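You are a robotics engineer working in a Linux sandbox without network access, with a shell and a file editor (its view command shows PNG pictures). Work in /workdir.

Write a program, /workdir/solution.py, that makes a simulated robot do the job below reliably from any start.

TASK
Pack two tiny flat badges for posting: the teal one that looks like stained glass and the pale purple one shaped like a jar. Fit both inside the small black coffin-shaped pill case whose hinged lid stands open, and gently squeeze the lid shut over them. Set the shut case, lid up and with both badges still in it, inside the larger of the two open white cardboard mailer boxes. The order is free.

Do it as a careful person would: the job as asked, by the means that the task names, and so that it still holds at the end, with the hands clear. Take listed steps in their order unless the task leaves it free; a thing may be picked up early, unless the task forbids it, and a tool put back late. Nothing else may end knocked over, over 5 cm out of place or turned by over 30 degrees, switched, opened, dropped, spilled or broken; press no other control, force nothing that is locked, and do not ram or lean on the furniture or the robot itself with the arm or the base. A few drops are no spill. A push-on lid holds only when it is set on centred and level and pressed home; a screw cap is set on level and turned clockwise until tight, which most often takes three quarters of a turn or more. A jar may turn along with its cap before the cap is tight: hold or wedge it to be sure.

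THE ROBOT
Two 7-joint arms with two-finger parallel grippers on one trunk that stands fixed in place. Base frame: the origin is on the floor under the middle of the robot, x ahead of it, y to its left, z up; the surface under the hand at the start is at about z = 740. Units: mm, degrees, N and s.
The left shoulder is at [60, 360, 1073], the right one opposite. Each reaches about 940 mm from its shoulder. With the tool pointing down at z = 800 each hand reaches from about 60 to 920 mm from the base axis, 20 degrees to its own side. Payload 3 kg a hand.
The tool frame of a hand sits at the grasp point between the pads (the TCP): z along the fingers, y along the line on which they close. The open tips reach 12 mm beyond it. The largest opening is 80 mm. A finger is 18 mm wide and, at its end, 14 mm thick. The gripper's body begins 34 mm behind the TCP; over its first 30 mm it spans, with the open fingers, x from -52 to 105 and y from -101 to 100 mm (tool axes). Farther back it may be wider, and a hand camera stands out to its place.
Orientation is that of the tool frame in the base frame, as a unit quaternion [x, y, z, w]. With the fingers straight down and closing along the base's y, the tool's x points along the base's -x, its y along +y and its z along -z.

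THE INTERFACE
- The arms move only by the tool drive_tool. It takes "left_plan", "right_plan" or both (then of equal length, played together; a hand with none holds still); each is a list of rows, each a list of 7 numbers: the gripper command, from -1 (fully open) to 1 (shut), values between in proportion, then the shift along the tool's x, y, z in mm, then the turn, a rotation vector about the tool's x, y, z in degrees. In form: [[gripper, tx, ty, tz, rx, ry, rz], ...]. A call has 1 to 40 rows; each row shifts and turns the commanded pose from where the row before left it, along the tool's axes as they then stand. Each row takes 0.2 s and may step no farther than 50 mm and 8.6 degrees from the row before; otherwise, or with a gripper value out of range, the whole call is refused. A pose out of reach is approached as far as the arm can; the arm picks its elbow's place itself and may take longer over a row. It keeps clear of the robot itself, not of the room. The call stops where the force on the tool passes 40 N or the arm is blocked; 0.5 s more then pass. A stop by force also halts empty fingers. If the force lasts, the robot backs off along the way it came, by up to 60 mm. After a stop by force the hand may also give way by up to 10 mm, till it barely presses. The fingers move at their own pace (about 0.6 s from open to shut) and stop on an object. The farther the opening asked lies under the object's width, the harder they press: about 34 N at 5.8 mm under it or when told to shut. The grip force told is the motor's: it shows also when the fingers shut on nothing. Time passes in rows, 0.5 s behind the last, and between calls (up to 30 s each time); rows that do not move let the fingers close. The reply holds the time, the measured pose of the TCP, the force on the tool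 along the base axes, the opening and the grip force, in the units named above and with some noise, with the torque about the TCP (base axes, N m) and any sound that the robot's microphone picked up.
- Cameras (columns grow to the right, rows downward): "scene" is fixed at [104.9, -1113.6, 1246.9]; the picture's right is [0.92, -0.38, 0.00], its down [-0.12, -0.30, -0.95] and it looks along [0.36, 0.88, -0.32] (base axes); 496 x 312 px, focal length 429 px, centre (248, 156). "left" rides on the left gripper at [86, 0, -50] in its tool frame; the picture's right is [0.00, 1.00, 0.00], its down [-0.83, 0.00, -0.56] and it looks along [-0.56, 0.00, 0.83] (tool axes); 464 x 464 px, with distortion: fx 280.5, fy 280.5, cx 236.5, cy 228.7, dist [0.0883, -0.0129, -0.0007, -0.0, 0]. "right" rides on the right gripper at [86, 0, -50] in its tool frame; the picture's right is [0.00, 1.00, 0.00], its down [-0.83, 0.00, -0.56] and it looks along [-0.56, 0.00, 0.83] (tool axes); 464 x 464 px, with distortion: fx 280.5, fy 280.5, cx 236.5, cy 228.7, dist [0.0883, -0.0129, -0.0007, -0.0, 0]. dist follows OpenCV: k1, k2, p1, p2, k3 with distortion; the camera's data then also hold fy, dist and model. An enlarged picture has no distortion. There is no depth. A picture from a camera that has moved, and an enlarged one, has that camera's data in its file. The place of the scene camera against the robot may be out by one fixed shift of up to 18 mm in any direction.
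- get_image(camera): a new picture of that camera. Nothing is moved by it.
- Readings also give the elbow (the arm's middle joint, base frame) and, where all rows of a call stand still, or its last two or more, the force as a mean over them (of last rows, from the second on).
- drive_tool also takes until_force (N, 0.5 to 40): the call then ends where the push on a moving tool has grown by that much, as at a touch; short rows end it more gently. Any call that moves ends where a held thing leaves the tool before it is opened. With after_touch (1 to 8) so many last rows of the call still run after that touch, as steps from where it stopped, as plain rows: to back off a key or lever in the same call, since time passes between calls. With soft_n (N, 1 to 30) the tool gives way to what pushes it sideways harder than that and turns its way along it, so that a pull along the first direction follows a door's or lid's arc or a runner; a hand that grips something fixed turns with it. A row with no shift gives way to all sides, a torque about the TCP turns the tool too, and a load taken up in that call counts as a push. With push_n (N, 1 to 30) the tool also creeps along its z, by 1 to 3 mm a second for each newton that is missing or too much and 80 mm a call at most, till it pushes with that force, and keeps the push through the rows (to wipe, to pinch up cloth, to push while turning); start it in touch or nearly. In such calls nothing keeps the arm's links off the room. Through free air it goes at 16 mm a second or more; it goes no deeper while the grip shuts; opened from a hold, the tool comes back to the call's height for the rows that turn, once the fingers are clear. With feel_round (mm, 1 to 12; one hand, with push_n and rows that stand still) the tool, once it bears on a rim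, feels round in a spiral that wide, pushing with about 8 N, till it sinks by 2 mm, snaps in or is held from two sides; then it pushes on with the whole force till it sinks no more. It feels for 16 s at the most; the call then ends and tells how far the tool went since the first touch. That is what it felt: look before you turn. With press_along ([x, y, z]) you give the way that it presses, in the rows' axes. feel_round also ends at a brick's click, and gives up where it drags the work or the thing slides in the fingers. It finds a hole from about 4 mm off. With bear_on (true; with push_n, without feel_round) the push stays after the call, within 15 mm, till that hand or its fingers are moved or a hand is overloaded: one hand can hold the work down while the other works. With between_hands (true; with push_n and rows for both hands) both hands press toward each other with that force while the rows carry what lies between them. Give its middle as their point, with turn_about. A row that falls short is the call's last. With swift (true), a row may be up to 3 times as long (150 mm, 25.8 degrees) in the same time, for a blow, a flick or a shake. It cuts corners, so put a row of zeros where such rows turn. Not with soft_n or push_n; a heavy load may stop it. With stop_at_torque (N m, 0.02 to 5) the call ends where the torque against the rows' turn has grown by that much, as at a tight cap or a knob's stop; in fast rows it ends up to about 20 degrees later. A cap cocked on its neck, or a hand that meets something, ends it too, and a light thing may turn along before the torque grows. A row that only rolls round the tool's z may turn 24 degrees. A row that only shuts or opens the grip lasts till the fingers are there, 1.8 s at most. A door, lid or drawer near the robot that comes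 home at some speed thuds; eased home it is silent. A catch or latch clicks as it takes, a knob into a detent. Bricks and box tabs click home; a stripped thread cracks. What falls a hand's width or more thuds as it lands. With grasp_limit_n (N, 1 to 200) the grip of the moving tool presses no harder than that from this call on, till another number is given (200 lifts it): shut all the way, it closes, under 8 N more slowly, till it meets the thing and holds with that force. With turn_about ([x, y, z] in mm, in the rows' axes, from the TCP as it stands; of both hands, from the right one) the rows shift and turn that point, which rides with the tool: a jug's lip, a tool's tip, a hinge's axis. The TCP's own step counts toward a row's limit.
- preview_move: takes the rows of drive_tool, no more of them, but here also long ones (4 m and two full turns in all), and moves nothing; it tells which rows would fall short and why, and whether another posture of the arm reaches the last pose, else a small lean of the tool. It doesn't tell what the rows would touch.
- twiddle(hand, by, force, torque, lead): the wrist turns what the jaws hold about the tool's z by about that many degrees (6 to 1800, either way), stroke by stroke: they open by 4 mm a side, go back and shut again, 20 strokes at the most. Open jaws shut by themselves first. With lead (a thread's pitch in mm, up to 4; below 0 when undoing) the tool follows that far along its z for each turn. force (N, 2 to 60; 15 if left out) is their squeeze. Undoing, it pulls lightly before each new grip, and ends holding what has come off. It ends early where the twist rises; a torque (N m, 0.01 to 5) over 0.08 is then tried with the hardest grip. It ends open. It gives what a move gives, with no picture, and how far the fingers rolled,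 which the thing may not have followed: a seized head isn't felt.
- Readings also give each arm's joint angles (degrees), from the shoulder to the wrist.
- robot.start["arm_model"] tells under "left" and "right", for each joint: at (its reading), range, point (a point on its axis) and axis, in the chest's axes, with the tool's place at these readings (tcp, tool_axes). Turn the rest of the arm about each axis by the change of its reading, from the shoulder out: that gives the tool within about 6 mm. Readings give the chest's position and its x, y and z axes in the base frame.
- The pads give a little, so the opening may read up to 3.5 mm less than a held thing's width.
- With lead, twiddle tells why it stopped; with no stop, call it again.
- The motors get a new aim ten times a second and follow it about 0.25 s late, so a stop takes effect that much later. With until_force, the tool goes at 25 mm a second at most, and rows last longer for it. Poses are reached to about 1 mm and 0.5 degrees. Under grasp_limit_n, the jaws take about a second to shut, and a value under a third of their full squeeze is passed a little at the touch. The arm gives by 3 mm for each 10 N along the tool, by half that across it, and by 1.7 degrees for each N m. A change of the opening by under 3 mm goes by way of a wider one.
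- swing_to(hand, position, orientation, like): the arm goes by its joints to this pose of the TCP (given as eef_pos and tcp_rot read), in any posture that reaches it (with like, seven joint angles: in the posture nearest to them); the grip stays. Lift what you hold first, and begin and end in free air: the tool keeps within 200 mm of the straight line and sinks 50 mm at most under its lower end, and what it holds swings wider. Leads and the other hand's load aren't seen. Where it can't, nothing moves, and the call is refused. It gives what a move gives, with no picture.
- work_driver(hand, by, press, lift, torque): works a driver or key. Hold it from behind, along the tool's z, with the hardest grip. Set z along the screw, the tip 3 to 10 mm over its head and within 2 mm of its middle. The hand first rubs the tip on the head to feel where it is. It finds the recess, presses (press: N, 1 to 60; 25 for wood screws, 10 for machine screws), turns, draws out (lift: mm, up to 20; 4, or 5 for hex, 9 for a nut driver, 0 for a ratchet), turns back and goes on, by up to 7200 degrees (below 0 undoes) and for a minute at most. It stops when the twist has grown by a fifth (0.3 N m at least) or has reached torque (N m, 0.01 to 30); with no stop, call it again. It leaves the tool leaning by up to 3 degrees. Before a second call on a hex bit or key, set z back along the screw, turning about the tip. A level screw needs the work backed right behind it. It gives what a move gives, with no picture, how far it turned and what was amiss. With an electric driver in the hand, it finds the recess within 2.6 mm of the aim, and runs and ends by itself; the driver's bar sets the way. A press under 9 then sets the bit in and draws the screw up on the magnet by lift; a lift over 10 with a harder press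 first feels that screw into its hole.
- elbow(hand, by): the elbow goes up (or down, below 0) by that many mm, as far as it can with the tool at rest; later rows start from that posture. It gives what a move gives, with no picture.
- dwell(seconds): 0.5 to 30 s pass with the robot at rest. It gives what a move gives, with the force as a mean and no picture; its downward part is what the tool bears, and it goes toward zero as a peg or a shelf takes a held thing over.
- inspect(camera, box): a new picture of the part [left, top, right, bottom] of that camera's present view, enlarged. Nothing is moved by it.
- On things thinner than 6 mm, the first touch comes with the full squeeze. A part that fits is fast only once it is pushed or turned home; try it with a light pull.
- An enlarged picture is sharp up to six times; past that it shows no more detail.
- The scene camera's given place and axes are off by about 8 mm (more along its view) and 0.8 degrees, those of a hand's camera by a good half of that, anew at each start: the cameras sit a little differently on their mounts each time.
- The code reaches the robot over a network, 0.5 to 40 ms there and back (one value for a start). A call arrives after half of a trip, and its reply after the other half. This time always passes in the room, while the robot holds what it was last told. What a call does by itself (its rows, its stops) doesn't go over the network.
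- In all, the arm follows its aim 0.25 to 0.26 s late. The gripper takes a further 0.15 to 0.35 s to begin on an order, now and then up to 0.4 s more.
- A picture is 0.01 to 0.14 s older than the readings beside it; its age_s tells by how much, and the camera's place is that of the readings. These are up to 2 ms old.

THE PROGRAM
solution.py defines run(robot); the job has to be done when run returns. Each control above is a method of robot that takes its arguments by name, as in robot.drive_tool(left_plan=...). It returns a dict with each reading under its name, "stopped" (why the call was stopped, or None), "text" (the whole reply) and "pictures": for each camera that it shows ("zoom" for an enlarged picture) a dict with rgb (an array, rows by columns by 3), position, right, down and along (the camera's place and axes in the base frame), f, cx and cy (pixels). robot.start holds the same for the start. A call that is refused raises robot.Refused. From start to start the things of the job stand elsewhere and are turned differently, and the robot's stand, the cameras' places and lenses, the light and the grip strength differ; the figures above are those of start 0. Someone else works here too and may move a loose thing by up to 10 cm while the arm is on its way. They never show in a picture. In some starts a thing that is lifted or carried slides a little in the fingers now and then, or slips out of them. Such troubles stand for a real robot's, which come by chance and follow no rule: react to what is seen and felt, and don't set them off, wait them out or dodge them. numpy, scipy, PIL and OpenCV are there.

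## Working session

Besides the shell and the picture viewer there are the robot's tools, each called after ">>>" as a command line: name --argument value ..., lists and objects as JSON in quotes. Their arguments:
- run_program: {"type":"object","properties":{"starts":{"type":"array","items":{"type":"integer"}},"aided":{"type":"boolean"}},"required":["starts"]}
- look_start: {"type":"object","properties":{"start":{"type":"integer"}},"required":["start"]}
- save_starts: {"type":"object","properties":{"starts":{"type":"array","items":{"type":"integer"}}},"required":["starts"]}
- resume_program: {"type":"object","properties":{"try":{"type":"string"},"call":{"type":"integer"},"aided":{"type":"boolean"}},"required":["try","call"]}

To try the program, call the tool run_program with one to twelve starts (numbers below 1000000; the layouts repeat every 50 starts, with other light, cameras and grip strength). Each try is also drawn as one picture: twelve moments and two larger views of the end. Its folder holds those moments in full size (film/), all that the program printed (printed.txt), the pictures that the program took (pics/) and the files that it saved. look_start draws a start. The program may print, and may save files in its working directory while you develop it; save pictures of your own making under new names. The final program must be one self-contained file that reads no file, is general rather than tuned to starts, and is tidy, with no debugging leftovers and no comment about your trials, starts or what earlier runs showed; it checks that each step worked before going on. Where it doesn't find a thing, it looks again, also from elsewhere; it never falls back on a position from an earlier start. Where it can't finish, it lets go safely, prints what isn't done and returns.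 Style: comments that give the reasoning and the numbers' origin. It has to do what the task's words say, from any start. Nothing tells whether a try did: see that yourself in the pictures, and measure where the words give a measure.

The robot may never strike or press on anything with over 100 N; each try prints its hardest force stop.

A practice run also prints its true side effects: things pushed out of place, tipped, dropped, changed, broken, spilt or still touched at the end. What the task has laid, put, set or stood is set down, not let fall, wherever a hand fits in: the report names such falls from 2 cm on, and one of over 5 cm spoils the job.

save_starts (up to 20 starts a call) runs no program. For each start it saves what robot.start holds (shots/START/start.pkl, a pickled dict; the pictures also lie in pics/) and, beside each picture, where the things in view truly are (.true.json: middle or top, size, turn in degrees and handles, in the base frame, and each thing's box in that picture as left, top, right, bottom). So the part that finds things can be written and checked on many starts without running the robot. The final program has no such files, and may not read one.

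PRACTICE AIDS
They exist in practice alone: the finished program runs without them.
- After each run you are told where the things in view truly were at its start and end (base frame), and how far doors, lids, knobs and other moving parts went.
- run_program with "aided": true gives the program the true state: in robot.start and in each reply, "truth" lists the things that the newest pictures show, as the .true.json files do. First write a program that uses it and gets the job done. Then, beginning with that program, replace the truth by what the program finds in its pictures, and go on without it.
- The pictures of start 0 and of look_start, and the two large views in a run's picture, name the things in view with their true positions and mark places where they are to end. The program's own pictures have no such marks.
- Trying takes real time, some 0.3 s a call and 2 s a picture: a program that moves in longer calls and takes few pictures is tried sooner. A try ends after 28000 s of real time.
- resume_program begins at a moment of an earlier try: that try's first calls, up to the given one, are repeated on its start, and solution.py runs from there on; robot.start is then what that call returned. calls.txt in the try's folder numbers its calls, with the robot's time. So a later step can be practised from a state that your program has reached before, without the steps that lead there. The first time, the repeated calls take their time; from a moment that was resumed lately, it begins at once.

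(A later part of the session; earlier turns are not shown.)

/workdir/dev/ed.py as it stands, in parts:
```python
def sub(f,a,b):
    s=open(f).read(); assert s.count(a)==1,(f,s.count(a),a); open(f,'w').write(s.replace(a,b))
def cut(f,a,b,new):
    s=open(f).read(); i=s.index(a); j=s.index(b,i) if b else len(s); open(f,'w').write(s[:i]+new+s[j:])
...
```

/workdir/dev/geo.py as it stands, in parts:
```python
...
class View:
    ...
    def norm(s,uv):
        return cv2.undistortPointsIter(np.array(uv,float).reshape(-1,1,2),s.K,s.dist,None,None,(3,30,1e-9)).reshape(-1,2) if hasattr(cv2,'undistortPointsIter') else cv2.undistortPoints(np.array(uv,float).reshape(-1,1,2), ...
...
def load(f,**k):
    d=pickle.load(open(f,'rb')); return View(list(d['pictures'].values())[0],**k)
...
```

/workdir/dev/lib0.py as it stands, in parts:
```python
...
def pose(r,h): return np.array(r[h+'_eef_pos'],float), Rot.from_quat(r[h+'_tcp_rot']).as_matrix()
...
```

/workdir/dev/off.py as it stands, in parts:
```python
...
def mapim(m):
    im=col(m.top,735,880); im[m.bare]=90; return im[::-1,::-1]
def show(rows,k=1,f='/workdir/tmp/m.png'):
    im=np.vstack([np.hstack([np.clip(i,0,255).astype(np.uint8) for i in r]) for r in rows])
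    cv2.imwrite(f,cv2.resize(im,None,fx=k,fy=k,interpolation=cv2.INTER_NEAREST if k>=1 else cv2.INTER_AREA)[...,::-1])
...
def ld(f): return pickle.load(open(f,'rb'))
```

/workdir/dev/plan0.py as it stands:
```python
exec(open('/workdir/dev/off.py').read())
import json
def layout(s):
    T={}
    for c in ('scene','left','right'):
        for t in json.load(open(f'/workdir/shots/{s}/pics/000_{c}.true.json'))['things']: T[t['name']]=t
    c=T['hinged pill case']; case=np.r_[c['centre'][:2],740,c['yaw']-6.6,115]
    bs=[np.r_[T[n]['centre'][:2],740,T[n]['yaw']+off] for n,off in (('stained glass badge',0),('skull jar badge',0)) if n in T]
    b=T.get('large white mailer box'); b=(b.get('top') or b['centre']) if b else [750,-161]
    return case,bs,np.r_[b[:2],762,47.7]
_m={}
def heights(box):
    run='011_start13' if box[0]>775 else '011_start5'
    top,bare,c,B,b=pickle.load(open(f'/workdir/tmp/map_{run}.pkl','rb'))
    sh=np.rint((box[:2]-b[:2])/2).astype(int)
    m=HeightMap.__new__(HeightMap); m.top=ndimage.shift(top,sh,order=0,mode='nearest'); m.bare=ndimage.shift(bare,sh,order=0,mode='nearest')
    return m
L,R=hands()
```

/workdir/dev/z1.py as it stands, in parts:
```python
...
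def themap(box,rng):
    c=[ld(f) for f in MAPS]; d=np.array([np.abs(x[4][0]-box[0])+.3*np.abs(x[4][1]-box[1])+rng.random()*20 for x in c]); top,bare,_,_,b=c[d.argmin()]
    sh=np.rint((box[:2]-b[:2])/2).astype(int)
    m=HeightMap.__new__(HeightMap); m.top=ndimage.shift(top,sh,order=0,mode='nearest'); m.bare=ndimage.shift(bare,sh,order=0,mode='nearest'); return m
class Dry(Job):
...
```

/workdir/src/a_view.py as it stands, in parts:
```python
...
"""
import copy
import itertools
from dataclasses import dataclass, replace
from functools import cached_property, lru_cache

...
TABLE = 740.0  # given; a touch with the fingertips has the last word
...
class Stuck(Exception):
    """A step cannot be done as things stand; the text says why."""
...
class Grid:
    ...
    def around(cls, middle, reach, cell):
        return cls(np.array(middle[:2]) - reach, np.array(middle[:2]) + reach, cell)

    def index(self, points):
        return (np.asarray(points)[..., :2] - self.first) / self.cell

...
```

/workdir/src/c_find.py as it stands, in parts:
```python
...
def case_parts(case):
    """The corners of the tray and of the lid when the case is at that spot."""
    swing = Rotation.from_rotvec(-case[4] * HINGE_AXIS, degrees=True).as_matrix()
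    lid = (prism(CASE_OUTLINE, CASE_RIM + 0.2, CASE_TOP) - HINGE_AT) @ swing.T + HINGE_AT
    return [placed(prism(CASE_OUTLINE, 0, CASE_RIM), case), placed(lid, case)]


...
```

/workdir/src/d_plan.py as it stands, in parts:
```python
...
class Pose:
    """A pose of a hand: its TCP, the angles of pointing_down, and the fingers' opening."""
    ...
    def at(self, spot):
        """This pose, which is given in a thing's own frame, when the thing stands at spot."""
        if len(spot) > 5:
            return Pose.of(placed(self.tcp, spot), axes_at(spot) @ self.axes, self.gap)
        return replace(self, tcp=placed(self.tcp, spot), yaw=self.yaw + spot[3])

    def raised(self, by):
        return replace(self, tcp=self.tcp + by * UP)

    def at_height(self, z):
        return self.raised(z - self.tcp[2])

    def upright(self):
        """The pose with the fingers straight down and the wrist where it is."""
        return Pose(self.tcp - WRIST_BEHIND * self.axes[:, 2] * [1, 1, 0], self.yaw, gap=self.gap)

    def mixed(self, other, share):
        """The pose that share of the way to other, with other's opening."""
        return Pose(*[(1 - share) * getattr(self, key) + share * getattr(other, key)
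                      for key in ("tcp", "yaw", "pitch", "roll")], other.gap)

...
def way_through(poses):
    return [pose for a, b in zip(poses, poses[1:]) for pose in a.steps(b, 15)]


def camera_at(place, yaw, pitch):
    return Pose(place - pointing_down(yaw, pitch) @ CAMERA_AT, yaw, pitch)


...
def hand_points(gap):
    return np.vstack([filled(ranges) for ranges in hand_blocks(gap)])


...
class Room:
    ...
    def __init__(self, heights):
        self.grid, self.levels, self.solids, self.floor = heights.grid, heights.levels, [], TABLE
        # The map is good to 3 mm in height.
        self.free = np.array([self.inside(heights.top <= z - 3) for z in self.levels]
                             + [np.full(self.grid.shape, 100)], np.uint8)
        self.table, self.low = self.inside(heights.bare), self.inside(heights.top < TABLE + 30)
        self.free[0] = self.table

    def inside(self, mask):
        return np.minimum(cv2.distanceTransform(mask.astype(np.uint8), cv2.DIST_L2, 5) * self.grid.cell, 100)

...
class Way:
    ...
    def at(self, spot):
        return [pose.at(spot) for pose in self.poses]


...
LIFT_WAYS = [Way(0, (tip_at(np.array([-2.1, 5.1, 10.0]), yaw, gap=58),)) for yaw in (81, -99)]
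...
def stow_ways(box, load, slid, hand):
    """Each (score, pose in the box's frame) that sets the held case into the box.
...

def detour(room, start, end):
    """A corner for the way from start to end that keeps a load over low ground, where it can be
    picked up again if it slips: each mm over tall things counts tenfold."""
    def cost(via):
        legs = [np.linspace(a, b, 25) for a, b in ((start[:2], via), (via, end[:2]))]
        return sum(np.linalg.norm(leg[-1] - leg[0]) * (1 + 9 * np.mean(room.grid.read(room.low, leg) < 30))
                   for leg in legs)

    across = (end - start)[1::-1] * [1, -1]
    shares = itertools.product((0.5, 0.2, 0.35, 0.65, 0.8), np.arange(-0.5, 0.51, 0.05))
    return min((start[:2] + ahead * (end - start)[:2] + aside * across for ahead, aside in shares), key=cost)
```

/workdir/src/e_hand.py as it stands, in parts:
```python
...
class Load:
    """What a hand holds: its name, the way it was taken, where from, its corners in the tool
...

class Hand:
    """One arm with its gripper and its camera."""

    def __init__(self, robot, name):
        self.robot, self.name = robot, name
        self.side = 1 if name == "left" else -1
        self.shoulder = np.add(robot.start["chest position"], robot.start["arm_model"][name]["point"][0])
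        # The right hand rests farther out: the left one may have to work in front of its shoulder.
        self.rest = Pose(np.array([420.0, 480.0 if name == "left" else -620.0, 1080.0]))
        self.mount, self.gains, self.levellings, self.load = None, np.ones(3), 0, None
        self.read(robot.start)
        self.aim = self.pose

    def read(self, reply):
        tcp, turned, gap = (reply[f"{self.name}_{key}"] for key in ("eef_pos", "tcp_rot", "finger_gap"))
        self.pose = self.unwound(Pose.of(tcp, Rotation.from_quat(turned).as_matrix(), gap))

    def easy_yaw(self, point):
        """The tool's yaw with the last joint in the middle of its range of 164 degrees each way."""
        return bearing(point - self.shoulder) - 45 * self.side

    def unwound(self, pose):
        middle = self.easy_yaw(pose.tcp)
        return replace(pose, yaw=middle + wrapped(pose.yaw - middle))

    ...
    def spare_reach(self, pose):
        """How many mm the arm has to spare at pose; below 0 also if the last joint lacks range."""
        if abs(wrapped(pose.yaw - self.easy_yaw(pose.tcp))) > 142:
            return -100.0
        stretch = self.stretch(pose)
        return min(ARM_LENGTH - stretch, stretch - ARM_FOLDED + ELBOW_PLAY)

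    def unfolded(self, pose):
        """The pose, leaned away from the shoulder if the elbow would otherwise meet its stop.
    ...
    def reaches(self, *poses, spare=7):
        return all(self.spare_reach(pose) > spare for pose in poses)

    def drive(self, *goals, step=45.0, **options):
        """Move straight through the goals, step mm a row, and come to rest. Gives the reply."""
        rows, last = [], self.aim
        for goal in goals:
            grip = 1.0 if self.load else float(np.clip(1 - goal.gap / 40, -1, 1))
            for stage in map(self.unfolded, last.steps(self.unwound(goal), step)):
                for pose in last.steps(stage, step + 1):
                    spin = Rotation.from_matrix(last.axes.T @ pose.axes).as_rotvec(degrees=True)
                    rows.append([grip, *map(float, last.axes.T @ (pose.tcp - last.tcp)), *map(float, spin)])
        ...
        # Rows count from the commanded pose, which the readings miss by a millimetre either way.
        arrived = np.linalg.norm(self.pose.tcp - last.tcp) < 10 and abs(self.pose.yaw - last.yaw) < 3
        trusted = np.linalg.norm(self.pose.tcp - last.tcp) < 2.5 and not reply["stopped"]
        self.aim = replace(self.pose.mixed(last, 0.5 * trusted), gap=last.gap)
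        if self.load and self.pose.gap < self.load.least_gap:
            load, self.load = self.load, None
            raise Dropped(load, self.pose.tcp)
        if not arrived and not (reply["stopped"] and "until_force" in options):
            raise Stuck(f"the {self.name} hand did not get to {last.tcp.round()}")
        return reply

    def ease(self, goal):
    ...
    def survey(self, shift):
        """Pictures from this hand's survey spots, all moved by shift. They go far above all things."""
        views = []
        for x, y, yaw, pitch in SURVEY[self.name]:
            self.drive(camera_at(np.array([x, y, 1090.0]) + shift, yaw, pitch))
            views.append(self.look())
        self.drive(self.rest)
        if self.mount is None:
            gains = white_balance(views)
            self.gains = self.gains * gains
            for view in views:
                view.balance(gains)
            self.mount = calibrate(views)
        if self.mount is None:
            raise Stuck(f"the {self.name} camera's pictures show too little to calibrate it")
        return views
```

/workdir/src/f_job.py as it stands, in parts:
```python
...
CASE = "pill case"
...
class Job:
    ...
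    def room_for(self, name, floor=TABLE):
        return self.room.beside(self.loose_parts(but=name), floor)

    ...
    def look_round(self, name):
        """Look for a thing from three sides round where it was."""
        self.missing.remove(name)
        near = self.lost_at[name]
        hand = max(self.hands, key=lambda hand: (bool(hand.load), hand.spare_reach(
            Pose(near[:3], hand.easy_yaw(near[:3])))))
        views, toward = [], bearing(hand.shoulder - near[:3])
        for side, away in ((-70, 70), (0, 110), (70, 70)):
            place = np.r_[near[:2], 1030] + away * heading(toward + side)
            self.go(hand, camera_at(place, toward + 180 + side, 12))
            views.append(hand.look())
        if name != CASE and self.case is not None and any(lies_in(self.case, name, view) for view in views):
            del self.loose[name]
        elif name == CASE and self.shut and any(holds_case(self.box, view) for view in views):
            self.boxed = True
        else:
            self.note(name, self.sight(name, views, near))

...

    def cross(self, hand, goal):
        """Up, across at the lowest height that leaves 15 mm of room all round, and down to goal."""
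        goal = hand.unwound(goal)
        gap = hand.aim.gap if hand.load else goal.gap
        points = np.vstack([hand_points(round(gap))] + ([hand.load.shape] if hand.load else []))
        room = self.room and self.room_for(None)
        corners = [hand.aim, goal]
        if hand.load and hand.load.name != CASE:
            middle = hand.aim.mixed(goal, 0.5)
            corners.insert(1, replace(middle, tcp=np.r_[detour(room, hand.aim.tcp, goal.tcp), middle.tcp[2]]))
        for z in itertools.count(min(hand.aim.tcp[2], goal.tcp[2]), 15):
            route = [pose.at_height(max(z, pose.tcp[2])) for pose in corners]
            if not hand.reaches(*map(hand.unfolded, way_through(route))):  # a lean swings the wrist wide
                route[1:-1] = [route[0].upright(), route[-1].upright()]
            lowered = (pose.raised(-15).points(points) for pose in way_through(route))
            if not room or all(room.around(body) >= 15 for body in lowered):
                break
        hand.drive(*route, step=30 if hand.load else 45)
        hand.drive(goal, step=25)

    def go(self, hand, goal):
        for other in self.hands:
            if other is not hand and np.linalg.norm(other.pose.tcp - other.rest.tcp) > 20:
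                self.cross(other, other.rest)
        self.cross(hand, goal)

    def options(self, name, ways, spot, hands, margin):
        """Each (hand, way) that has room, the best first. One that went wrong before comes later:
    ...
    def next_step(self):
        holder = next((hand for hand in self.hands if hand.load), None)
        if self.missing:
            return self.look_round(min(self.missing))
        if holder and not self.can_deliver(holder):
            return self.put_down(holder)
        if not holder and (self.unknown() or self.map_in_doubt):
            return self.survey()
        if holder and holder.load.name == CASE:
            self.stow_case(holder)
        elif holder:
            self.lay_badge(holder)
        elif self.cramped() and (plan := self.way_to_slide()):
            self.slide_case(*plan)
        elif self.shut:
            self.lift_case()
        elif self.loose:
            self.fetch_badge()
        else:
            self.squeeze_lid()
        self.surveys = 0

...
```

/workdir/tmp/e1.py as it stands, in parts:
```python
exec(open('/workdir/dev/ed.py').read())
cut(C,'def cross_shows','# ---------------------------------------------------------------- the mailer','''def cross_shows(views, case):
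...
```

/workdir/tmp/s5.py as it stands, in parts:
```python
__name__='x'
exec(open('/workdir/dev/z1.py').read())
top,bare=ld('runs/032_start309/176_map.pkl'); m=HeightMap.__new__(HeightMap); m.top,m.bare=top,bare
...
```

```bash
cd /workdir && cat src/b_map.py && cat dev/dry.sh && wc -l dev/*.py && grep -n "^def box_\|^BOX\|^def holds_case" -A7 src/c_find.py | head -90
```

```text
# ---------------------------------------------------------------- the height map


def table_coloured(view):
    """Pixels that may show the bare table: its grey, in light or shade, or glare."""
    rgb = blurred(view.rgb, 1.0) + 4
    grey = rgb.mean(axis=2)
    neutral = (np.abs(np.log(rgb / grey[..., None])).max(axis=2) < 0.11) | (rgb.min(axis=2) > 235)
    return neutral & (grey > 0.25 * np.percentile(grey[view.clear], 90))


class HeightMap:
    """How high things stand on the table, and where it is bare.

    Where the pictures, laid on a level, agree in their fine detail, a surface lies on that level.
    Space in front of such a surface, or in front of table-coloured pixels, is free. All else is
    taken as solid, so plain dark things come out too large rather than too small.
    The parts named as loose are looked through: they are going to be moved.
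    """

    grid = Grid((240, -600), (960, 420), 2.0)  # all of the table that the arms reach
    levels = np.arange(TABLE - 2, TABLE + 160, 3.0)

    def __init__(self, views, loose):
        grid, levels = self.grid, self.levels
        agreement = self.agreement(views, loose)
        depths, votes, seen = [], 0, 0
        for view in views:
            through = view.silhouette(loose)
            coloured = table_coloured(view) | through
            best = np.where(through, 1, 0.15).astype(np.float32)
            depth = np.where(coloured, TABLE, 2000).astype(np.float32)
            for z, layer in zip(levels, agreement):
                score = cv2.warpPerspective(layer, view.plane(grid, z), view.size)
                depth[score > best] = z
                best = np.maximum(best, score)
            depths.append(np.where(view.clear, depth, np.float32(3000)))
            clear = view.flat_clear(grid, TABLE)
            votes = votes + clear * view.flatten(coloured.astype(np.float32), grid, TABLE + 1)
            seen = seen + clear
        bare = cv2.medianBlur((votes > np.maximum(0.4 * seen, 1.5)).astype(np.uint8), 5) > 0
        # Nothing stands between the robot and the table's front edge, where the bare table sets in.
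        share = bare.sum(axis=1) / np.maximum((seen > 1).sum(axis=1), 100)
        front = np.argmax(np.convolve(np.r_[np.zeros(10), share], [1] * 10 + [-1] * 10, "valid")) + 3

        self.top = np.full(grid.shape, TABLE, np.float32)
        self.edges = np.zeros_like(agreement)
        below = np.ones(grid.shape, bool)
        for k, z in enumerate(levels[1:], 1):
            free, watched = np.zeros((2, *grid.shape), np.uint8)
            for view, depth in zip(views, depths):
                behind = view.flatten(depth, grid, z, 3000, cv2.INTER_NEAREST)
                free += behind < z - 3.1
                watched += behind < 3000
            solid = free < np.maximum(1, 0.3 * watched)
            solid[:front] = False
            self.edges[k] = np.maximum(agreement[k], 0) * solid
            # What neither shows detail nor rests on something is a blind spot in mid-air.
            below = solid & (grown(below, 1) | (agreement[k] > 0.15))
            self.top[below] = z
        self.top = cv2.medianBlur(self.top, 5)  # specks under 6 mm across are grain
        # So are thin low streaks within 36 mm of the parts looked through: the rims of their shadows.
        thick = ndimage.binary_opening(~bare | (self.top > TABLE + 5), disc(3))
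        streaks = grown(grid.covered(loose), 18) & ~thick & (self.top < TABLE + 15)
        self.top[streaks], bare[streaks] = TABLE, True
        # Plain white card looks like the table, but is ringed by its own high edge.
        ring = grown(self.top > TABLE + 30, 5)
        ringed = grown(ndimage.binary_fill_holes(ring) & ~ring, 6)
        self.top[ringed] = np.maximum(self.top, cv2.dilate(self.top, disc(30)).clip(0, TABLE + 75))[ringed]
        self.bare = bare & (self.top < TABLE + 5)
        self.bare[:front] = False

    def agreement(self, views, loose):
        """For each level and cell, the mean correlation of all pairs of pictures, less what
        so few pictures would reach by chance."""
        details = []
        for view in views:
            log = np.log(blurred(view.rgb, 0.7) + 25)
            grey = log.mean(axis=2)
            detail = np.dstack([grey, (log[..., 0] - log[..., 2]) / 2, log[..., 1] - grey])
            usable = ~grown(~view.clear | view.silhouette(loose), 6)
            details.append(np.dstack([detail - blurred(detail, 3.0), usable]).astype(np.float32))
        layers = []
        for z in self.levels:
            total = np.zeros((*self.grid.shape, 3), np.float32)
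            own, count = np.zeros((2, *self.grid.shape), np.float32)
            for view, detail in zip(views, details):
                flat = view.flatten(detail, self.grid, z)
                usable, flat = flat[..., 3] > 0.99, flat[..., :3]
                power = np.einsum("ijk,ijk->ij", flat, flat)
                gain = usable / np.sqrt(blurred(power, 1.8) + 0.03 ** 2)  # 0.03 is above the grain
                total += flat * gain[..., None]
                own += power * gain ** 2
                count += usable
            mean = (np.einsum("ijk,ijk->ij", total, total) - own) / np.maximum(count * (count - 1), 1)
            layers.append(blurred(mean, 1.8) * (count >= 3) - 0.7 / np.maximum(count, 1))
        return np.array(layers, np.float32)
cd /workdir; (python dev/z1.py $1 0 $2 > tmp/a.txt & python dev/z1.py $1 1 $2 > tmp/b.txt; wait) 2>&1; cat tmp/a.txt tmp/b.txt | grep -v "not in the start" | sort -n | sed 's/  */ /g; s/\. / /g'
    15 dev/a1.py
     9 dev/a2.py
    13 dev/a3.py
    10 dev/a4.py
    11 dev/a5.py
    30 dev/b1.py
    12 dev/b2.py
    31 dev/b3.py
    20 dev/bd.py
    15 dev/c1.py
    15 dev/c2.py
    24 dev/c3.py
    18 dev/c4.py
    15 dev/c5.py
     8 dev/c6.py
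    17 dev/c7.py
    15 dev/c8.py
     7 dev/c9.py
    19 dev/calall.py
   121 dev/e1.py
   325 dev/e2.py
    22 dev/e3.py
     5 dev/ed.py
    67 dev/geo.py
    59 dev/hm.py
    42 dev/hm2.py
    54 dev/lib0.py
    17 dev/mont.py
    39 dev/off.py
    72 dev/old_survey.py
    18 dev/plan0.py
    18 dev/sab.py
    10 dev/sm.py
    23 dev/survey_job.py
    10 dev/t1.py
     8 dev/t10.py
    10 dev/t2.py
    17 dev/t3.py
    14 dev/t4.py
    31 dev/t5.py
    10 dev/t6.py
    15 dev/t7.py
    13 dev/t8.py
     3 dev/t9.py
    62 dev/trace.py
    16 dev/u1.py
     8 dev/u2.py
    21 dev/u3.py
    10 dev/u4.py
    15 dev/u5.py
     5 dev/u6.py
     7 dev/u7.py
    12 dev/v1.py
    13 dev/v10.py
    15 dev/v11.py
    11 dev/v2.py
    52 dev/v3.py
    13 dev/v4.py
     8 dev/v5.py
    38 dev/v6.py
    10 dev/v7.py
     8 dev/v8.py
    17 dev/v9.py
    17 dev/w1.py
    24 dev/w2.py
     9 dev/x1.py
    31 dev/x2.py
     5 dev/y1.py
    11 dev/y2.py
     9 dev/y3.py
    17 dev/y4.py
     9 dev/y5.py
    21 dev/y6.py
    17 dev/y7.py
    15 dev/y8.py
    12 dev/y9.py
    70 dev/z1.py
    13 dev/z2.py
     7 dev/z3.py
  1955 total
137:BOX_LENGTH, BOX_WIDTH, BOX_DEPTH = 155.5, 103.7, 66.0
138:BOX_FLAP = 46.0  # length of the dust flaps on its short walls
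139-FLAP_LEANS = {-1: 35.0, 1: 6.0}  # how far they lean outward, at the -x and the +x end
140-
141-
142-def rectangle(length, width, z):
143-    return np.array([(-1, -1, 0), (1, -1, 0), (1, 1, 0), (-1, 1, 0)]) * [length / 2, width / 2, 0] + z * UP
144-
145-
146:def box_parts(box):
147-    """The floor and the inner edge of the rim; box is (x, y, z of its floor, yaw of its length)."""
148-    return [placed(rectangle(BOX_LENGTH, BOX_WIDTH, up), box) for up in (0, BOX_DEPTH)]
149-
150-
151-def brownness(view):
152-    rgb = view.rgb.astype(np.float32) + 12
153-    return np.log(rgb[..., 0] / rgb[..., 2])
--
192:def holds_case(box, view):
193-    """Whether the red cross on top of the case's lid shows over the mailer's brown floor.
194-    It has some 350 square mm, and red outdoes green in it twice as much as in the floor."""
195-    grid, z = Grid.around(box, 100, 1.0), box[2] + CASE_TOP
196-    red, green, blue = cv2.split(log_colours(view, grid, z))
197-    cross = (red > green + 0.7) & (blue > green - 0.2) & view.flat_clear(grid, z)
198-    return np.sum(cross & grid.covered(box_parts(box))) > 90
199-
--
220:def box_ends():
221-    """The short walls and their flaps with the 80 mm behind them, in the box's frame."""
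222-    plates = []
223-    for end in FLAP_LEANS:
224-        rim = block([end * BOX_LENGTH / 2], (-BOX_WIDTH / 2, BOX_WIDTH / 2), [BOX_DEPTH])
225-        plates += [np.vstack([rim, rim - BOX_DEPTH * UP]), np.vstack([rim, flap_tip(end)])]
226-    return [np.vstack([plate, plate + [80 * np.sign(plate[0, 0]), 0, 0]]) for plate in plates]
227-
```

```bash
cd /workdir && cat dev/z1.py && cat > /tmp/q.py <<'E'
exec(open('/workdir/dev/off.py').read())
rows=[]
for r in ('035_start358','035_start361'):
    top,bare=ld(sorted(glob.glob(f'/workdir/runs/{r}/*_map.pkl'))[0])
    rows.append(mapim(types.SimpleNamespace(top=top,bare=bare)))
show([rows],1.6)
E
python /tmp/q.py
```

```text
# kinematic dry run of the decision loop on shifted real maps
exec(open('/workdir/dev/plan0.py').read())
MAPS=sorted(glob.glob('/workdir/tmp/sv_*.pkl'))
def themap(box,rng):
    c=[ld(f) for f in MAPS]; d=np.array([np.abs(x[4][0]-box[0])+.3*np.abs(x[4][1]-box[1])+rng.random()*20 for x in c]); top,bare,_,_,b=c[d.argmin()]
    sh=np.rint((box[:2]-b[:2])/2).astype(int)
    m=HeightMap.__new__(HeightMap); m.top=ndimage.shift(top,sh,order=0,mode='nearest'); m.bare=ndimage.shift(bare,sh,order=0,mode='nearest'); return m
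class Dry(Job):
    def __init__(s,case,bs,box,m,rng):
        super().__init__(types.SimpleNamespace(start=ld('/workdir/shots/3/start.pkl')))
        s.case,s.box,s.room,s.rng,s.log=case,box,Room(m),rng,[]; s.loose=dict(zip((TEAL,JAR),bs))
    def survey(s): s.surveys+=1; s.map_in_doubt=False; s.log.append('survey')
    def slide_case(s,ways,hand,way,track,lead):
        g=track[-1].copy(); d=g[:2]-s.case[:2]; n=np.linalg.norm(d)
        if ways is HOOK_WAYS: g[:2]+=s.rng.normal(0,4,2); g[3]+=s.rng.normal(0,min(n/2,18))
        else: g[:2]+=s.rng.normal(0,2,2); g[3]+=s.rng.normal(0,1.5)
        s.log.append(f"{'hook' if ways is HOOK_WAYS else 'cage'}{n:.0f}+{np.linalg.norm(lead):.0f}"); s.case=g
    def home_in(s,name,hand,ways,way):
        s.log.append({id(BADGE_WAYS):'pick',id(LAY_WAYS):'lay',id(SQUEEZE_WAYS):'sq',id(LIFT_WAYS):'lift'}[id(ways)]+hand.name[0].upper()+'%d'%min(s.room_for(name).clearance(*way.at(s.spot(name))),99))
        raise Fin(name,hand,ways,way)
    def nudge_badge(s,kind):
        b=s.loose[kind]; packers=[h for h in s.hands if is_open(LAY_WAYS,s.case,[h],s.room,2.0)]
        plan=plan_nudge(b,s.options(kind,NUDGE_WAYS,b,s.hands,2.0)[:24],s.room_for(kind),packers)
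        if plan is None: s.map_in_doubt=True; raise Stuck('no nudge@%d,%d d%d'%(b[0],b[1],s.room.around(b[None,:3])))
        g=plan[2]; s.log.append(f"NUDGE{plan[0].name[0].upper()}{np.linalg.norm((g-b)[:2]):.0f}/{g[3]-b[3]:.0f}"); n=b+0.88*(g-b); n[:2]+=s.rng.normal(0,1.5,2); s.loose[kind]=n
    def go(s,hand,pose):
        s.log.append('PUT'); raise Fin('put',hand,pose,None)
class Fin(Exception): pass
def dry(j):
    for _ in range(22):
        try: j.next_step()
        except Stuck as e: j.log.append('!'+str(e)[-20:])
        except Fin as f:
            name,hand,ways,way=f.args
            if name=='put':
                l=hand.load; p=l.way.poses[0]; yaw=ways.yaw-p.yaw; xy=(ways.tcp-turn('z',yaw)@p.tcp)[:2]
                j.note(l.name,np.r_[xy,740,yaw,l.origin[4:]]); hand.load=None
            elif ways is LAY_WAYS: del j.loose[hand.load.name]; hand.load=None
            elif ways is SQUEEZE_WAYS: j.shut=True; j.case[4]=0
            elif ways is LIFT_WAYS:
                if hand is j.right: return True
                hand.load=Load(CASE,way,j.case,None,0,None,None); j.case=None
            else:
                direct=hand in j.packers(name,j.case) and ways is BADGE_WAYS
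                hand.load=Load(name,way,j.loose[name],None,0,None,None,not direct); j.loose[name]=None
        if j.surveys>1: return False
    return False
def moved(spot,foot,room,rng):
    for _ in range(300):
        s=spot.copy(); s[:2]+=heading(rng.uniform(0,360))[:2]*rng.uniform(50,100); s[3]+=rng.uniform(-30,30)
        if room.around(placed(foot,s))>8: return s
    return spot
if __name__=='__main__':
  mode,part=sys.argv[1],int(sys.argv[2]); seed=int(sys.argv[3]) if len(sys.argv)>3 else 0
  for s in range(part,40,2):
    rng=np.random.default_rng(s+100*seed); case,bs,box=layout(s)
    if len(bs)<2: print(s,'badge not in the start pictures'); bs=(bs+[np.array([box[0]-340,box[1]-20,740,0.])])[:2]
    m=themap(box,rng); j=Dry(case,bs,box,m,rng)
    if mode=='case': j.case=moved(case,np.vstack([CASE_FOOT,along(case_parts((0,0,0,0,115))[1][:6],8)*[1,1,0]]),j.room_for(CASE),rng)
    if mode=='badge':
        for k in j.loose: j.loose[k]=moved(j.loose[k],along(block((-12,12),(-9,9),[0]),6),j.room_for(k),rng)
    if mode=='corner':
        for k in j.loose:
            r=j.room_for(k); c=np.argwhere((r.table>11)&(r.table<30)); c=r.grid.point(c)
            c=c[(c[:,0]<box[0]-90)&(c[:,1]>box[1]-250)&(c[:,1]<box[1]+300)]
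            for _ in range(99):
                b=np.r_[c[rng.integers(len(c))],740,rng.uniform(0,180)]
                if r.around(b[None,:3]+[0,0,1])>12: break
            j.loose[k]=b
    t=time.time(); c=j.case.round()[[0,1,3]]; ok=dry(j); print(s,'ok' if ok else 'FAIL',c,f'{time.time()-t:.0f}s',*j.log,flush=True)
```

View /workdir/tmp/m.png

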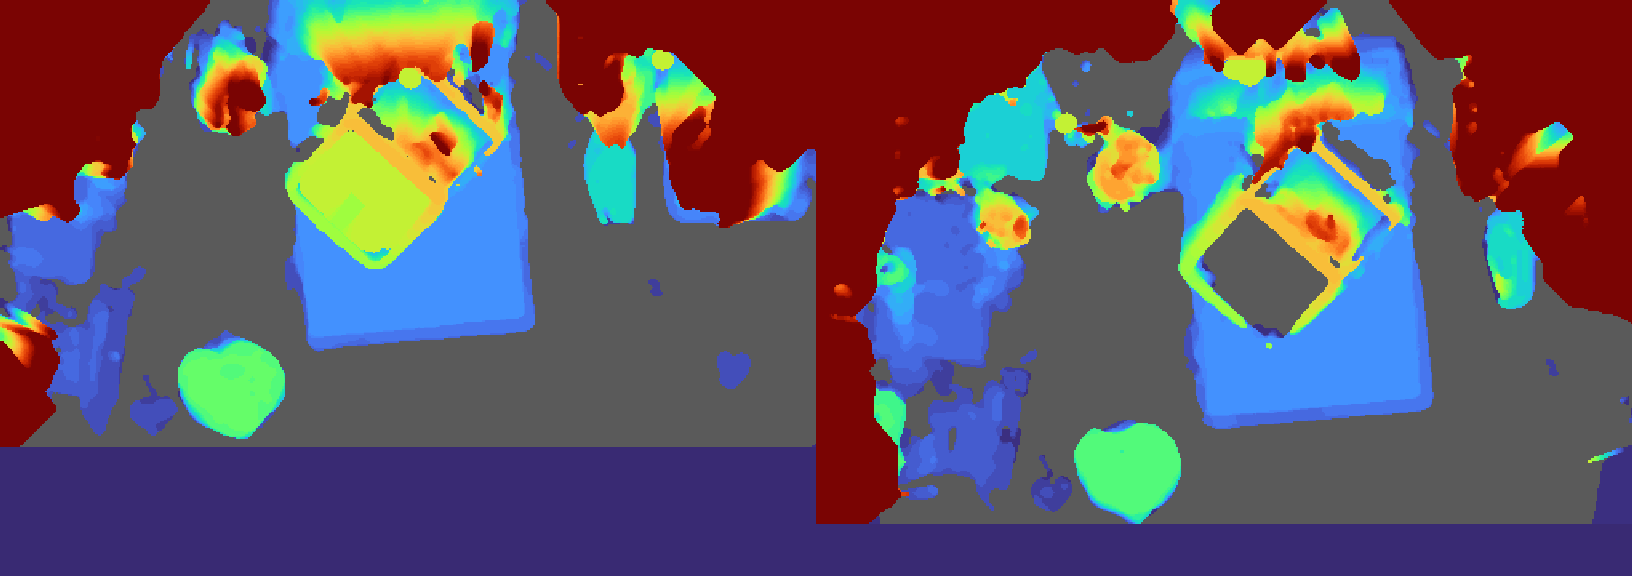

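```bash
cd /workdir && for f in runs/*/log.txt; do if grep -q "pill case slipped" $f && ! grep -q "#### drop" $f; then echo == $f; grep -B6 -A8 "pill case slipped" $f | grep -v level | sed 's/array//g; s/  */ /g' | cut -c1-170; fi; done | head -90
```

```text
== runs/028_start175/log.txt
#110 lift_case
 way right 81 0.0 0.0 58 6
 113 sight pill case [609.5 128.1 740. 123.3 0. ] 0.68 ([609.0, 129.0, 748.0], 130.0, 0, 0.0)
 grip [607.3 123.3 761.8] 40.2
#120 stow_case right
 121 [617.2, 92.5, 867.7] 1.1 stopped in row 7 (right hand): the held thing left the tool; the commanded pose is now the measured one
 !! the pill case slipped out of the fingers
#121 look_round pill case
 in box False ([609.0, 99.0, 748.0], 124.0, 0, -0.0)
 in box False ([609.0, 99.0, 748.0], 124.0, 0, -0.0)
 in box False ([609.0, 99.0, 748.0], 124.0, 0, -0.0)
 132 sight pill case [611.2 97.3 740. 114.3 0. ] 0.7 ([609.0, 99.0, 748.0], 124.0, 0, -0.0)
#132 lift_case
 !! no hand has room at the pill case
#132 survey
== runs/031_start205/log.txt
 184 sight pill case [512.2 103.3 740. 327.3 0. ] 0.84 ([513.0, 103.0, 748.0], -26.0, 0, 0.1)
#184 lift_case
 way right 81 0.0 0.0 58 22
 189 sight pill case [511.3 104. 740. 327. 0. ] 0.85 ([513.0, 103.0, 748.0], -26.0, 0, 0.1)
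 grip [512.6 109.6 762.2] 40.0
 195 [512.5, 109.4, 786.9] 1.8 stopped in row 5 (right hand): the held thing left the tool; the commanded pose is now the measured one
 !! the pill case slipped out of the fingers
#195 look_round pill case
 in box False ([513.0, 104.0, 748.0], -25.0, 0, -0.0)
 in box False ([513.0, 104.0, 748.0], -25.0, 0, -0.0)
 in box False ([513.0, 104.0, 748.0], -25.0, 0, -0.0)
 206 sight pill case [512.3 105. 740. 328.6 0. ] 0.85 ([513.0, 104.0, 748.0], -25.0, 0, -0.0)
#206 lift_case
 way right -99 0.0 0.0 58 21
 211 sight pill case [511.7 105. 740. 328.9 0. ] 0.82 ([513.0, 104.0, 748.0], -25.0, 0, -0.0)
== runs/033_start322/log.txt
#186 lift_case
 way right -99 0.0 0.0 58 23
 189 sight pill case [591.3 120.7 740. 220.6 0. ] 0.71 ([591.0, 120.0, 748.0], -133.0, 0, -0.0)
 grip [595.6 118.1 762.3] 39.9
#195 stow_case right
 196 [695.2, -53.8, 886.8] 20.0 stopped in row 11 (right hand): the held thing left the tool; the commanded pose is now the measured one
 !! the pill case slipped out of the fingers
#196 look_round pill case
 in box False ([655.0, 38.0, 759.0], -163.0, 13, -0.0)
 in box False ([655.0, 38.0, 759.0], -163.0, 13, -0.0)
 in box False ([655.0, 38.0, 759.0], -163.0, 13, -0.0)
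 205 sight pill case None ([655.0, 38.0, 759.0], -163.0, 13, -0.0)
#205 survey
 None {} [ 750. -159.8 760.8 47.8]
#253 survey
```

```bash
cd /workdir && sed -n 1,135p src/c_find.py
```

```text
# ---------------------------------------------------------------- the pill case

# Measured by triangulation from close pictures. In the case's frame +y points to the coffin's
# head and +x to its front, the side with the catch; the hinge runs along the back of the leg.
CASE_OUTLINE = np.array([(-10.2, -45.9), (10.7, -43.4), (20.6, 19.3),
                         (10.6, 46.4), (-9.3, 44.1), (-22.2, 8.3)])
CASE_CAVITY = np.array([(-7.8, -43.1), (8.5, -41.2), (18.0, 19.1),
                        (8.9, 43.7), (-7.5, 41.8), (-19.6, 8.1)])
CASE_FLOOR, CASE_RIM, CASE_TOP = 3.0, 15.3, 20.4
HINGE_AT, HINGE_AXIS = np.array([-11.5, -38.1, 15.1]), heading(101.6)
LID_OPEN = 115.0  # the hinge's stop


def case_parts(case):
    """The corners of the tray and of the lid when the case is at that spot."""
    swing = Rotation.from_rotvec(-case[4] * HINGE_AXIS, degrees=True).as_matrix()
    lid = (prism(CASE_OUTLINE, CASE_RIM + 0.2, CASE_TOP) - HINGE_AT) @ swing.T + HINGE_AT
    return [placed(prism(CASE_OUTLINE, 0, CASE_RIM), case), placed(lid, case)]


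def darkness(view, point):
    """0 for the ground's grey round point, 1 for black. The case's glossy walls mirror the table
    at a third of its brightness; on this scale they count as mostly dark."""
    grid = Grid.around(point, 75, 3.0)
    near = view.flatten(view.grey, grid, point[2])[view.flat_clear(grid, point[2])]
    ground = max(np.percentile(near if len(near) > 100 else view.grey, 75), 20)
    return (np.log(2 / (np.maximum(view.grey / ground, 0.15) + 1)) / np.log(2 / 1.15)).astype(np.float32)


def case_shows(views, case):
    """The share of the case's outline at this spot that is darker 2 mm inside than 2 mm outside.
    It is over a half where the case is, even in the hand's shadow, and by chance a third at most."""
    parts, darker, count = case_parts(case), 0, 0
    for view in views:
        mix, normal = outline_of(view, parts, False)
        points = mix @ np.vstack(parts)
        pixels, out = view.project(points), normal * 2 / view.mm_per_pixel(case[:3])
        inner, outer = cv2.remap(blurred(darkness(view, case), 0.7), np.float32([pixels - out, pixels + out]),
                                 None, cv2.INTER_LINEAR)
        shown = view.shows(points)
        darker += np.sum((inner > 0.3) & (inner > outer + 0.1) & shown)
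        count += max(shown.sum(), len(points) / 3)
    return darker / count


def fit_case(views, guess, reaches=(4, 2.5, 1.5)):
    """The case's place from its black outline, and how well the pictures bear it out: over 0.55
    in poor light and over 0.8 in good, but under 0.5 for an outline that is 5 mm off or more."""
    case, support = fit_outline(case_parts, guess, (8, 8, 0, 8, 0), views,
                                lambda view: darkness(view, guess), 0.1, reaches)
    return case, (support + case_shows(views, case)) / 2


def nearest_views(views, point, count):
    showing = [view for view in views if view.shows(point + block((-40, 40), (-40, 40), [0])).all()]
    return sorted(showing, key=lambda view: np.linalg.norm(view.place - point))[:count]


def match_case(views, middle, reach, lid):
    """The place within reach of middle where the case's silhouette stands out best."""
    cell, half, rim = 2.0, 90, middle[2] + CASE_RIM
    grid, stamp = Grid.around(middle, reach + half, cell), Grid.around(middle, half, cell)
    layers = [view.flatten(darkness(view, middle) * view.clear, grid, rim) for view in views]
    best = (-np.inf, None)
    for yaw in range(0, 360, 10):
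        parts, total = case_parts(np.r_[middle, yaw, lid]), 0
        for view, layer in zip(views, layers):
            inside = stamp.covered([view.shadow(part, rim) for part in parts])
            ring = grown(inside, 4) & ~inside
            pattern = (inside / inside.sum() - ring / ring.sum()).astype(np.float32)
            total = total + cv2.matchTemplate(layer, pattern, cv2.TM_CCORR)
        if total.max() > best[0]:
            shift = np.array(np.unravel_index(total.argmax(), total.shape)) * cell - reach
            best = (total.max(), np.r_[middle[:2] + shift, middle[2], yaw, lid])
    return best[1]


def dark_patches(views, grid, floor, count):
    """So many spots on the level floor where something of the case's size is darkest against its
    surroundings, each with the pictures that show it best."""
    total, seen = 0, 0
    for view in views:
        clear = view.flat_clear(grid, floor + CASE_RIM)
        layer = -np.log(view.grey + 20)
        total = total + clear * view.flatten(layer - np.median(layer[view.clear]), grid, floor + CASE_RIM)
        seen = seen + clear
    dark = total / np.maximum(seen, 1)
    patch = (blurred(dark, 6) - blurred(dark, 20)) * (seen >= min(3, len(views)))
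    peaks = np.argwhere((patch == ndimage.maximum_filter(patch, 25)) & (patch > 0.1))
    for peak in sorted(peaks, key=lambda p: -patch[tuple(p)])[:count]:
        middle = np.r_[grid.point(peak), floor]
        if close := nearest_views(views, middle, 4):
            yield middle, close


def find_case(views, lid, near=None):
    """The case's likeliest spot on the table, anywhere or within 120 mm of near, and its fit_case score."""
    grid = HeightMap.grid if near is None else Grid.around(near, 120, 2.0)
    fits = [fit_case(close, match_case(close, middle, 44, lid), (9, 5, 3, 1.5))
            for middle, close in dark_patches(views, grid, TABLE, 8)]
    return max(fits, key=lambda fit: fit[1], default=(None, 0.0))


def cross_shows(views, case):
    """The share of red along the cross on the shut lid, less that on the black beside it."""
    def red_share(*lines):
        points = placed(np.vstack([np.linspace((*a, CASE_TOP), (*b, CASE_TOP), 10) for a, b in lines]), case)
        red, green, _ = np.hstack([cv2.remap(view.rgb, np.float32([view.project(points)]), None,
                                             cv2.INTER_LINEAR) for view in views]).T + 15.0
        return np.mean(red > 1.6 * green)

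    return (red_share([(-1, 22), (0, -12)], [(-11, 11), (10, 13.5)])
            - red_share([(-9, 0), (-7, -25)], [(9, 2), (7, -25)]))


def find_tumbled(views, near):
    """The shut case within 150 mm of near, lid up but lying on other things; else None. Its outline
    is much the same whichever way it leans, so the cross has to bear the fit out."""
    fits = [(0.35, None)]  # the case gets over 0.6, other black or red things 0.1
    for floor in TABLE + np.array([10, 35, 60]):
        for middle, close in dark_patches(views, Grid.around(near, 150, 2.0), floor, 3):
            flat = match_case(close, middle, 44, 0)
            for turned, lean in itertools.product((0, 180), ((25, 0), (-25, 0), (0, 15), (0, -15))):
                case, support = fit_outline(
                    case_parts, np.r_[flat + [0, 0, 0, turned, 0], lean], (8, 8, 12, 8, 0, 20, 20), close,
                    lambda view: darkness(view, flat), 0.1, (14, 9, 5, 3, 1.5))
                score = support * cross_shows(close, case)
                fits.append((score, np.r_[case[:2], max(case[2], TABLE + 1), case[3:]]))
    return max(fits, key=lambda fit: fit[0])[1]


# ---------------------------------------------------------------- the mailer
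```

```bash
cd /workdir && cp -r src tmp/src_ctx10b && sed -n 1,60p src/a_view.py && cat > /tmp/e.py <<'E'
exec(open('/workdir/dev/ed.py').read())
# --- hand
sub(E,'''class Hand:
    """One arm''','''class FellShort(Stuck):
    """A hand has not got to where it was sent."""


class Hand:
    """One arm''')
sub(E,'''        self.mount, self.gains, self.levellings, self.load = None, np.ones(3), 0, None
''','''        self.mount, self.gains, self.levellings, self.load = None, np.ones(3), 0, None
        self.strayed = False  # it has fallen short since it was last straightened
''')
sub(E,'''            raise Stuck(f"the {self.name} hand did not get to {last.tcp.round()}")
        return reply
''','''            self.strayed = True
            raise FellShort(f"the {self.name} hand did not get to {last.tcp.round()}")
        return reply

    def straighten(self):
        """At rest, swing back to the posture of the start. Rows let the elbow drift, at worst till
        a joint is at its stop or the arm is in the other one's way."""
        with suppress(self.robot.Refused):
            self.read(self.robot.swing_to(
                hand=self.name, position=self.rest.tcp.tolist(),
                orientation=Rotation.from_matrix(self.rest.axes).as_quat().tolist(),
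                like=list(self.robot.start[f"{self.name}_joint angles"])))
        self.aim, self.strayed = replace(self.pose, gap=self.aim.gap), False
''')
sub(E,'''            self.drive(camera_at(np.array([x, y, 1090.0]) + shift, yaw, pitch))
''','''            with suppress(FellShort):  # a picture from short of the spot does as well
                self.drive(camera_at(np.array([x, y, 1090.0]) + shift, yaw, pitch))
''')
sub(E,'''    def drive(self, *goals''','''    def level_way(self, start, end, room):
        """Poses from over start to over end, at the lowest height with 15 mm of room all round."""
        gap = self.aim.gap if self.load else end.gap
        points = np.vstack([hand_points(round(gap))] + ([self.load.shape] if self.load else []))
        for z in itertools.count(min(start.tcp[2], end.tcp[2]), 15):
            route = [pose.at_height(max(z, pose.tcp[2])) for pose in (start, end)]
            if not self.reaches(*map(self.unfolded, way_through(route))):  # a lean swings the wrist wide
                route[1:1] = [pose.upright() for pose in route]
            lowered = (pose.raised(-15).points(points) for pose in way_through(route))
            if not room or all(room.around(body) >= 15 for body in lowered):
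                return route

    def drive(self, *goals''')
# --- job
cut(F,'''    def cross(self, hand, goal):''','''    def go(self''','''    def cross(self, hand, goal):
        """Up, across and down to goal. A load goes round tall things, in stages that are each as low
        as they can be, so that it does not fall far if it slips."""
        goal, room = hand.unwound(goal), self.room and self.room_for(None)
        stops = stages(room, hand.aim, goal) if hand.load else [hand.aim, goal]
        route, *others = [hand.level_way(start, end, room) for start, end in zip(stops, stops[1:])]
        for first, *rest in others:
            route = route[:-1] + [max(route[-1], first, key=lambda pose: pose.tcp[2])] + rest
        hand.drive(*route, step=30 if hand.load else 45)
        hand.drive(goal, step=25)

''')
sub(F,'''        hand = max(self.hands, key=lambda hand: (bool(hand.load), hand.spare_reach(
            Pose(near[:3], hand.easy_yaw(near[:3])))))
''','''        hand = max(self.hands, key=lambda hand: (bool(hand.load), hand.side * near[1]))
''')
sub(F,'''            self.go(hand, camera_at(place, toward + 180 + side, 12))
''','''            with suppress(FellShort):
                self.go(hand, camera_at(place, toward + 180 + side, 12))
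''')
sub(F,'''        holder = next((hand for hand in self.hands if hand.load), None)
        if self.missing:
''','''        holder = next((hand for hand in self.hands if hand.load), None)
        for hand in self.hands if any(hand.strayed for hand in self.hands) else ():
            with suppress(FellShort):
                self.cross(hand, hand.rest)
            hand.straighten()
        if self.missing:
''')
# --- plan
cut(D,'''def detour(room, start, end):''',None,'''def detour(room, start, end):
    """A corner for the way from start to end that keeps a load over low ground, where it can be
    picked up again if it slips. A mm over tall things counts tenfold, and less and less out to
    100 mm from them, which is as far as the hand sticks out."""
    def cost(via):
        legs = [np.linspace(a, b, 25) for a, b in ((start[:2], via), (via, end[:2]))]
        return sum(np.linalg.norm(leg[-1] - leg[0])
                   * np.interp(room.grid.read(room.low, leg), (0, 40, 100), (10, 3, 1)).mean() for leg in legs)

    across = (end - start)[1::-1] * [1, -1]
    shares = itertools.product((0.5, 0.2, 0.35, 0.65, 0.8, 0.95), np.arange(-0.9, 0.91, 0.05))
    return min((start[:2] + ahead * (end - start)[:2] + aside * across for ahead, aside in shares), key=cost)


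def stages(room, start, end):
    """The poses that divide a load's detour into stages of 60 mm at most, as low as its lower end."""
    via = replace(start.mixed(end, 0.5), tcp=np.r_[detour(room, start.tcp, end.tcp), 0])
    stops = []
    for a, b in ((start, via), (via, end)):
        count = int(np.linalg.norm((b.tcp - a.tcp)[:2]) / 60) + 1
        stops += [a.mixed(b, k / count).at_height(min(start.tcp[2], end.tcp[2])) for k in range(count)]
    return [start, *stops[1:], end]
''')
sub(D,'''        self.table, self.low = self.inside(heights.bare), self.inside(heights.top < TABLE + 30)
''','''        past_edge = np.maximum.accumulate(heights.bare.any(axis=1))[:, None]
        self.table, self.low = self.inside(heights.bare), self.inside(past_edge & (heights.top < TABLE + 30))
''')
sub(A,'import copy\nimport itertools\n','import copy\nimport itertools\nfrom contextlib import suppress\n')
E
python /tmp/e.py && sh mk.sh; grep -n "def read" -A8 src/a_view.py; python -c "
import pickle; d=pickle.load(open('/workdir/shots/3/start.pkl','rb')); print(d.keys()); print(d['left_joint angles']); print([j['range'] for j in d['arm_model']['left']] if isinstance(d['arm_model']['left'],list) else d['arm_model']['left']['range'])"
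```

```text
"""Pack two badges into the coffin pill case, shut it and set it into the large white mailer.

Both hand cameras first look the table over. Those pictures calibrate the cameras and give a
height map, against which every pose of a hand is checked. Each thing is measured again from
close by just before it is touched, and each step is checked before the next one begins.
Lengths are in mm, angles in degrees, forces in N.
"""
import copy
import itertools
from dataclasses import dataclass, replace
from functools import cached_property, lru_cache

import cv2
import numpy as np
from scipy import ndimage
from scipy.optimize import least_squares
from scipy.spatial import ConvexHull
from scipy.spatial.transform import Rotation

TABLE = 740.0  # given; a touch with the fingertips has the last word
UP = np.array([0.0, 0.0, 1.0])


class Stuck(Exception):
    """A step cannot be done as things stand; the text says why."""


# ---------------------------------------------------------------- geometry


def turn(axis, degrees):
    return cv2.Rodrigues(np.radians(degrees) * np.eye(3)["xyz".index(axis)])[0]


def heading(yaw):
    return np.array([np.cos(np.radians(yaw)), np.sin(np.radians(yaw)), 0.0])


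def bearing(vector):
    return float(np.degrees(np.arctan2(vector[1], vector[0])))


def wrapped(degrees, period=360.0):
    return (degrees + period / 2) % period - period / 2


def pointing_down(yaw, pitch=0.0, roll=0.0):
    """Tool axes with the fingers down. At yaw 0 they close along the base's y and the camera
    is on the robot's side; a pitch of 34 makes the camera look straight down."""
    return turn("z", yaw) @ np.diag([-1.0, 1.0, -1.0]) @ turn("y", pitch) @ turn("x", roll)


def axes_at(spot):
    """A spot is (x, y, z of a thing's foot, yaw). The case's adds the angle of its lid, and
    where it has tumbled also its lean about its own y and x."""
    axes = turn("z", spot[3])
    return axes @ turn("y", spot[5]) @ turn("x", spot[6]) if len(spot) > 5 else axes


def placed(points, spot):
2002 solution.py
122:    def read(self, layer, points):
123-        index = np.clip(np.rint(self.index(points)).astype(int), 0, np.array(self.shape) - 1)
124-        return layer[index[..., 0], index[..., 1]]
125-
126-    def covered(self, parts):
127-        """The cells under convex parts."""
128-        mask = np.zeros(self.shape, np.uint8)
129-        for part in parts:
130-            corners = np.rint(self.index(part)[:, ::-1] * 16).astype(np.int32)
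dict_keys(['stopped', 'text', 'time_s', 'left_eef_pos', 'left_tcp_rot', 'left_ft_force', 'left_torque', 'left_finger_gap', 'left_grasp_force', 'left_joint angles', 'left_elbow', 'right_eef_pos', 'right_tcp_rot', 'right_ft_force', 'right_torque', 'right_finger_gap', 'right_grasp_force', 'right_joint angles', 'right_elbow', 'chest position', 'chest axes', 'pictures', 'arm_model'])
[6.3, -9.6, 4.7, 130.2, 0.9, 59.4, 10.5]
[[-164.0, 164.0], [-99.0, 99.0], [-164.0, 164.0], [6.0, 174.0], [-164.0, 164.0], [-33.0, 179.0], [-209.0, 119.0]]
```

```bash
cd /workdir && cat > dev/r1.py <<'E'
import sys; sys.argv=['x']
__name__='r1'
exec(open('/workdir/dev/z1.py').read())
ims=[]
for s in range(0,12):
    rng=np.random.default_rng(s); case,bs,box=layout(s); m=themap(box,rng); j=Dry(case,bs[:2]*2,box,m,rng); j.loose={}; j.shut=True; j.case[4]=0
    o=j.options(CASE,LIFT_WAYS,j.case,[j.right],2.)
    im=np.ascontiguousarray(col(m.top,735,880)); im[m.bare]=90
    if o:
        h,way=o[0]; p=way.at(j.case)[0]; shape=(np.vstack(case_parts(j.case))-p.tcp)@p.axes
        h.load=Load(CASE,way,j.case,shape,30,p,None); h.aim=h.unwound(replace(p.raised(40),gap=40)); j.case=None
        goal=max(stow_ways(box,h.load,0,h),key=lambda o:o[0])[1].at(box).raised(125)
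        R=[]; h.drive=lambda *g,**k:R.extend(g)
        t=time.time(); j.cross(h,goal)
        print(s,f'{time.time()-t:.2f}s',[ (int(p.tcp[2])) for p in R],int(min(h.spare_reach(h.unfolded(p)) for p in R)), int(sum(np.linalg.norm(a.tcp-b.tcp) for a,b in zip(R,R[1:]))))
        P=np.rint(m.grid.index(np.array([p.tcp for p in R]))[:,::-1]).astype(np.int32)
        cv2.polylines(im,[P],False,(255,255,255),1)
        for q in P: cv2.circle(im,tuple(map(int,q)),2,(255,255,255),-1)
    ims.append(im[20:330,100:440][::-1,::-1])
show([ims[:4],ims[4:8],ims[8:]])
E
python dev/r1.py
```

```text
0 0.05s [832, 862, 892, 907, 907, 922, 922, 922, 922] 29 392
1 0.05s [802, 847, 862, 892, 892, 922, 922, 922, 922, 922] 66 407
2 0.05s [862, 862, 892, 937, 937, 952, 952, 922] 25 388
3 0.05s [802, 862, 892, 922, 952, 952, 952, 922] 6 407
5 0.05s [802, 817, 847, 862, 862, 817, 817, 817, 817, 892, 922, 922, 922, 922] 98 734
6 0.05s [802, 847, 892, 892, 892, 892, 922, 922, 922, 922, 922] 1 455
7 0.06s [937, 952, 952, 952, 952, 952, 952, 952, 937, 937, 952, 952, 952, 922] -2 433
9 0.04s [802, 832, 862, 862, 892, 952, 952, 922] 31 381
10 0.04s [802, 847, 862, 877, 877, 952, 952, 937, 922] 45 405
11 0.04s [847, 877, 892, 907, 922, 922, 922, 922] 76 337
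```

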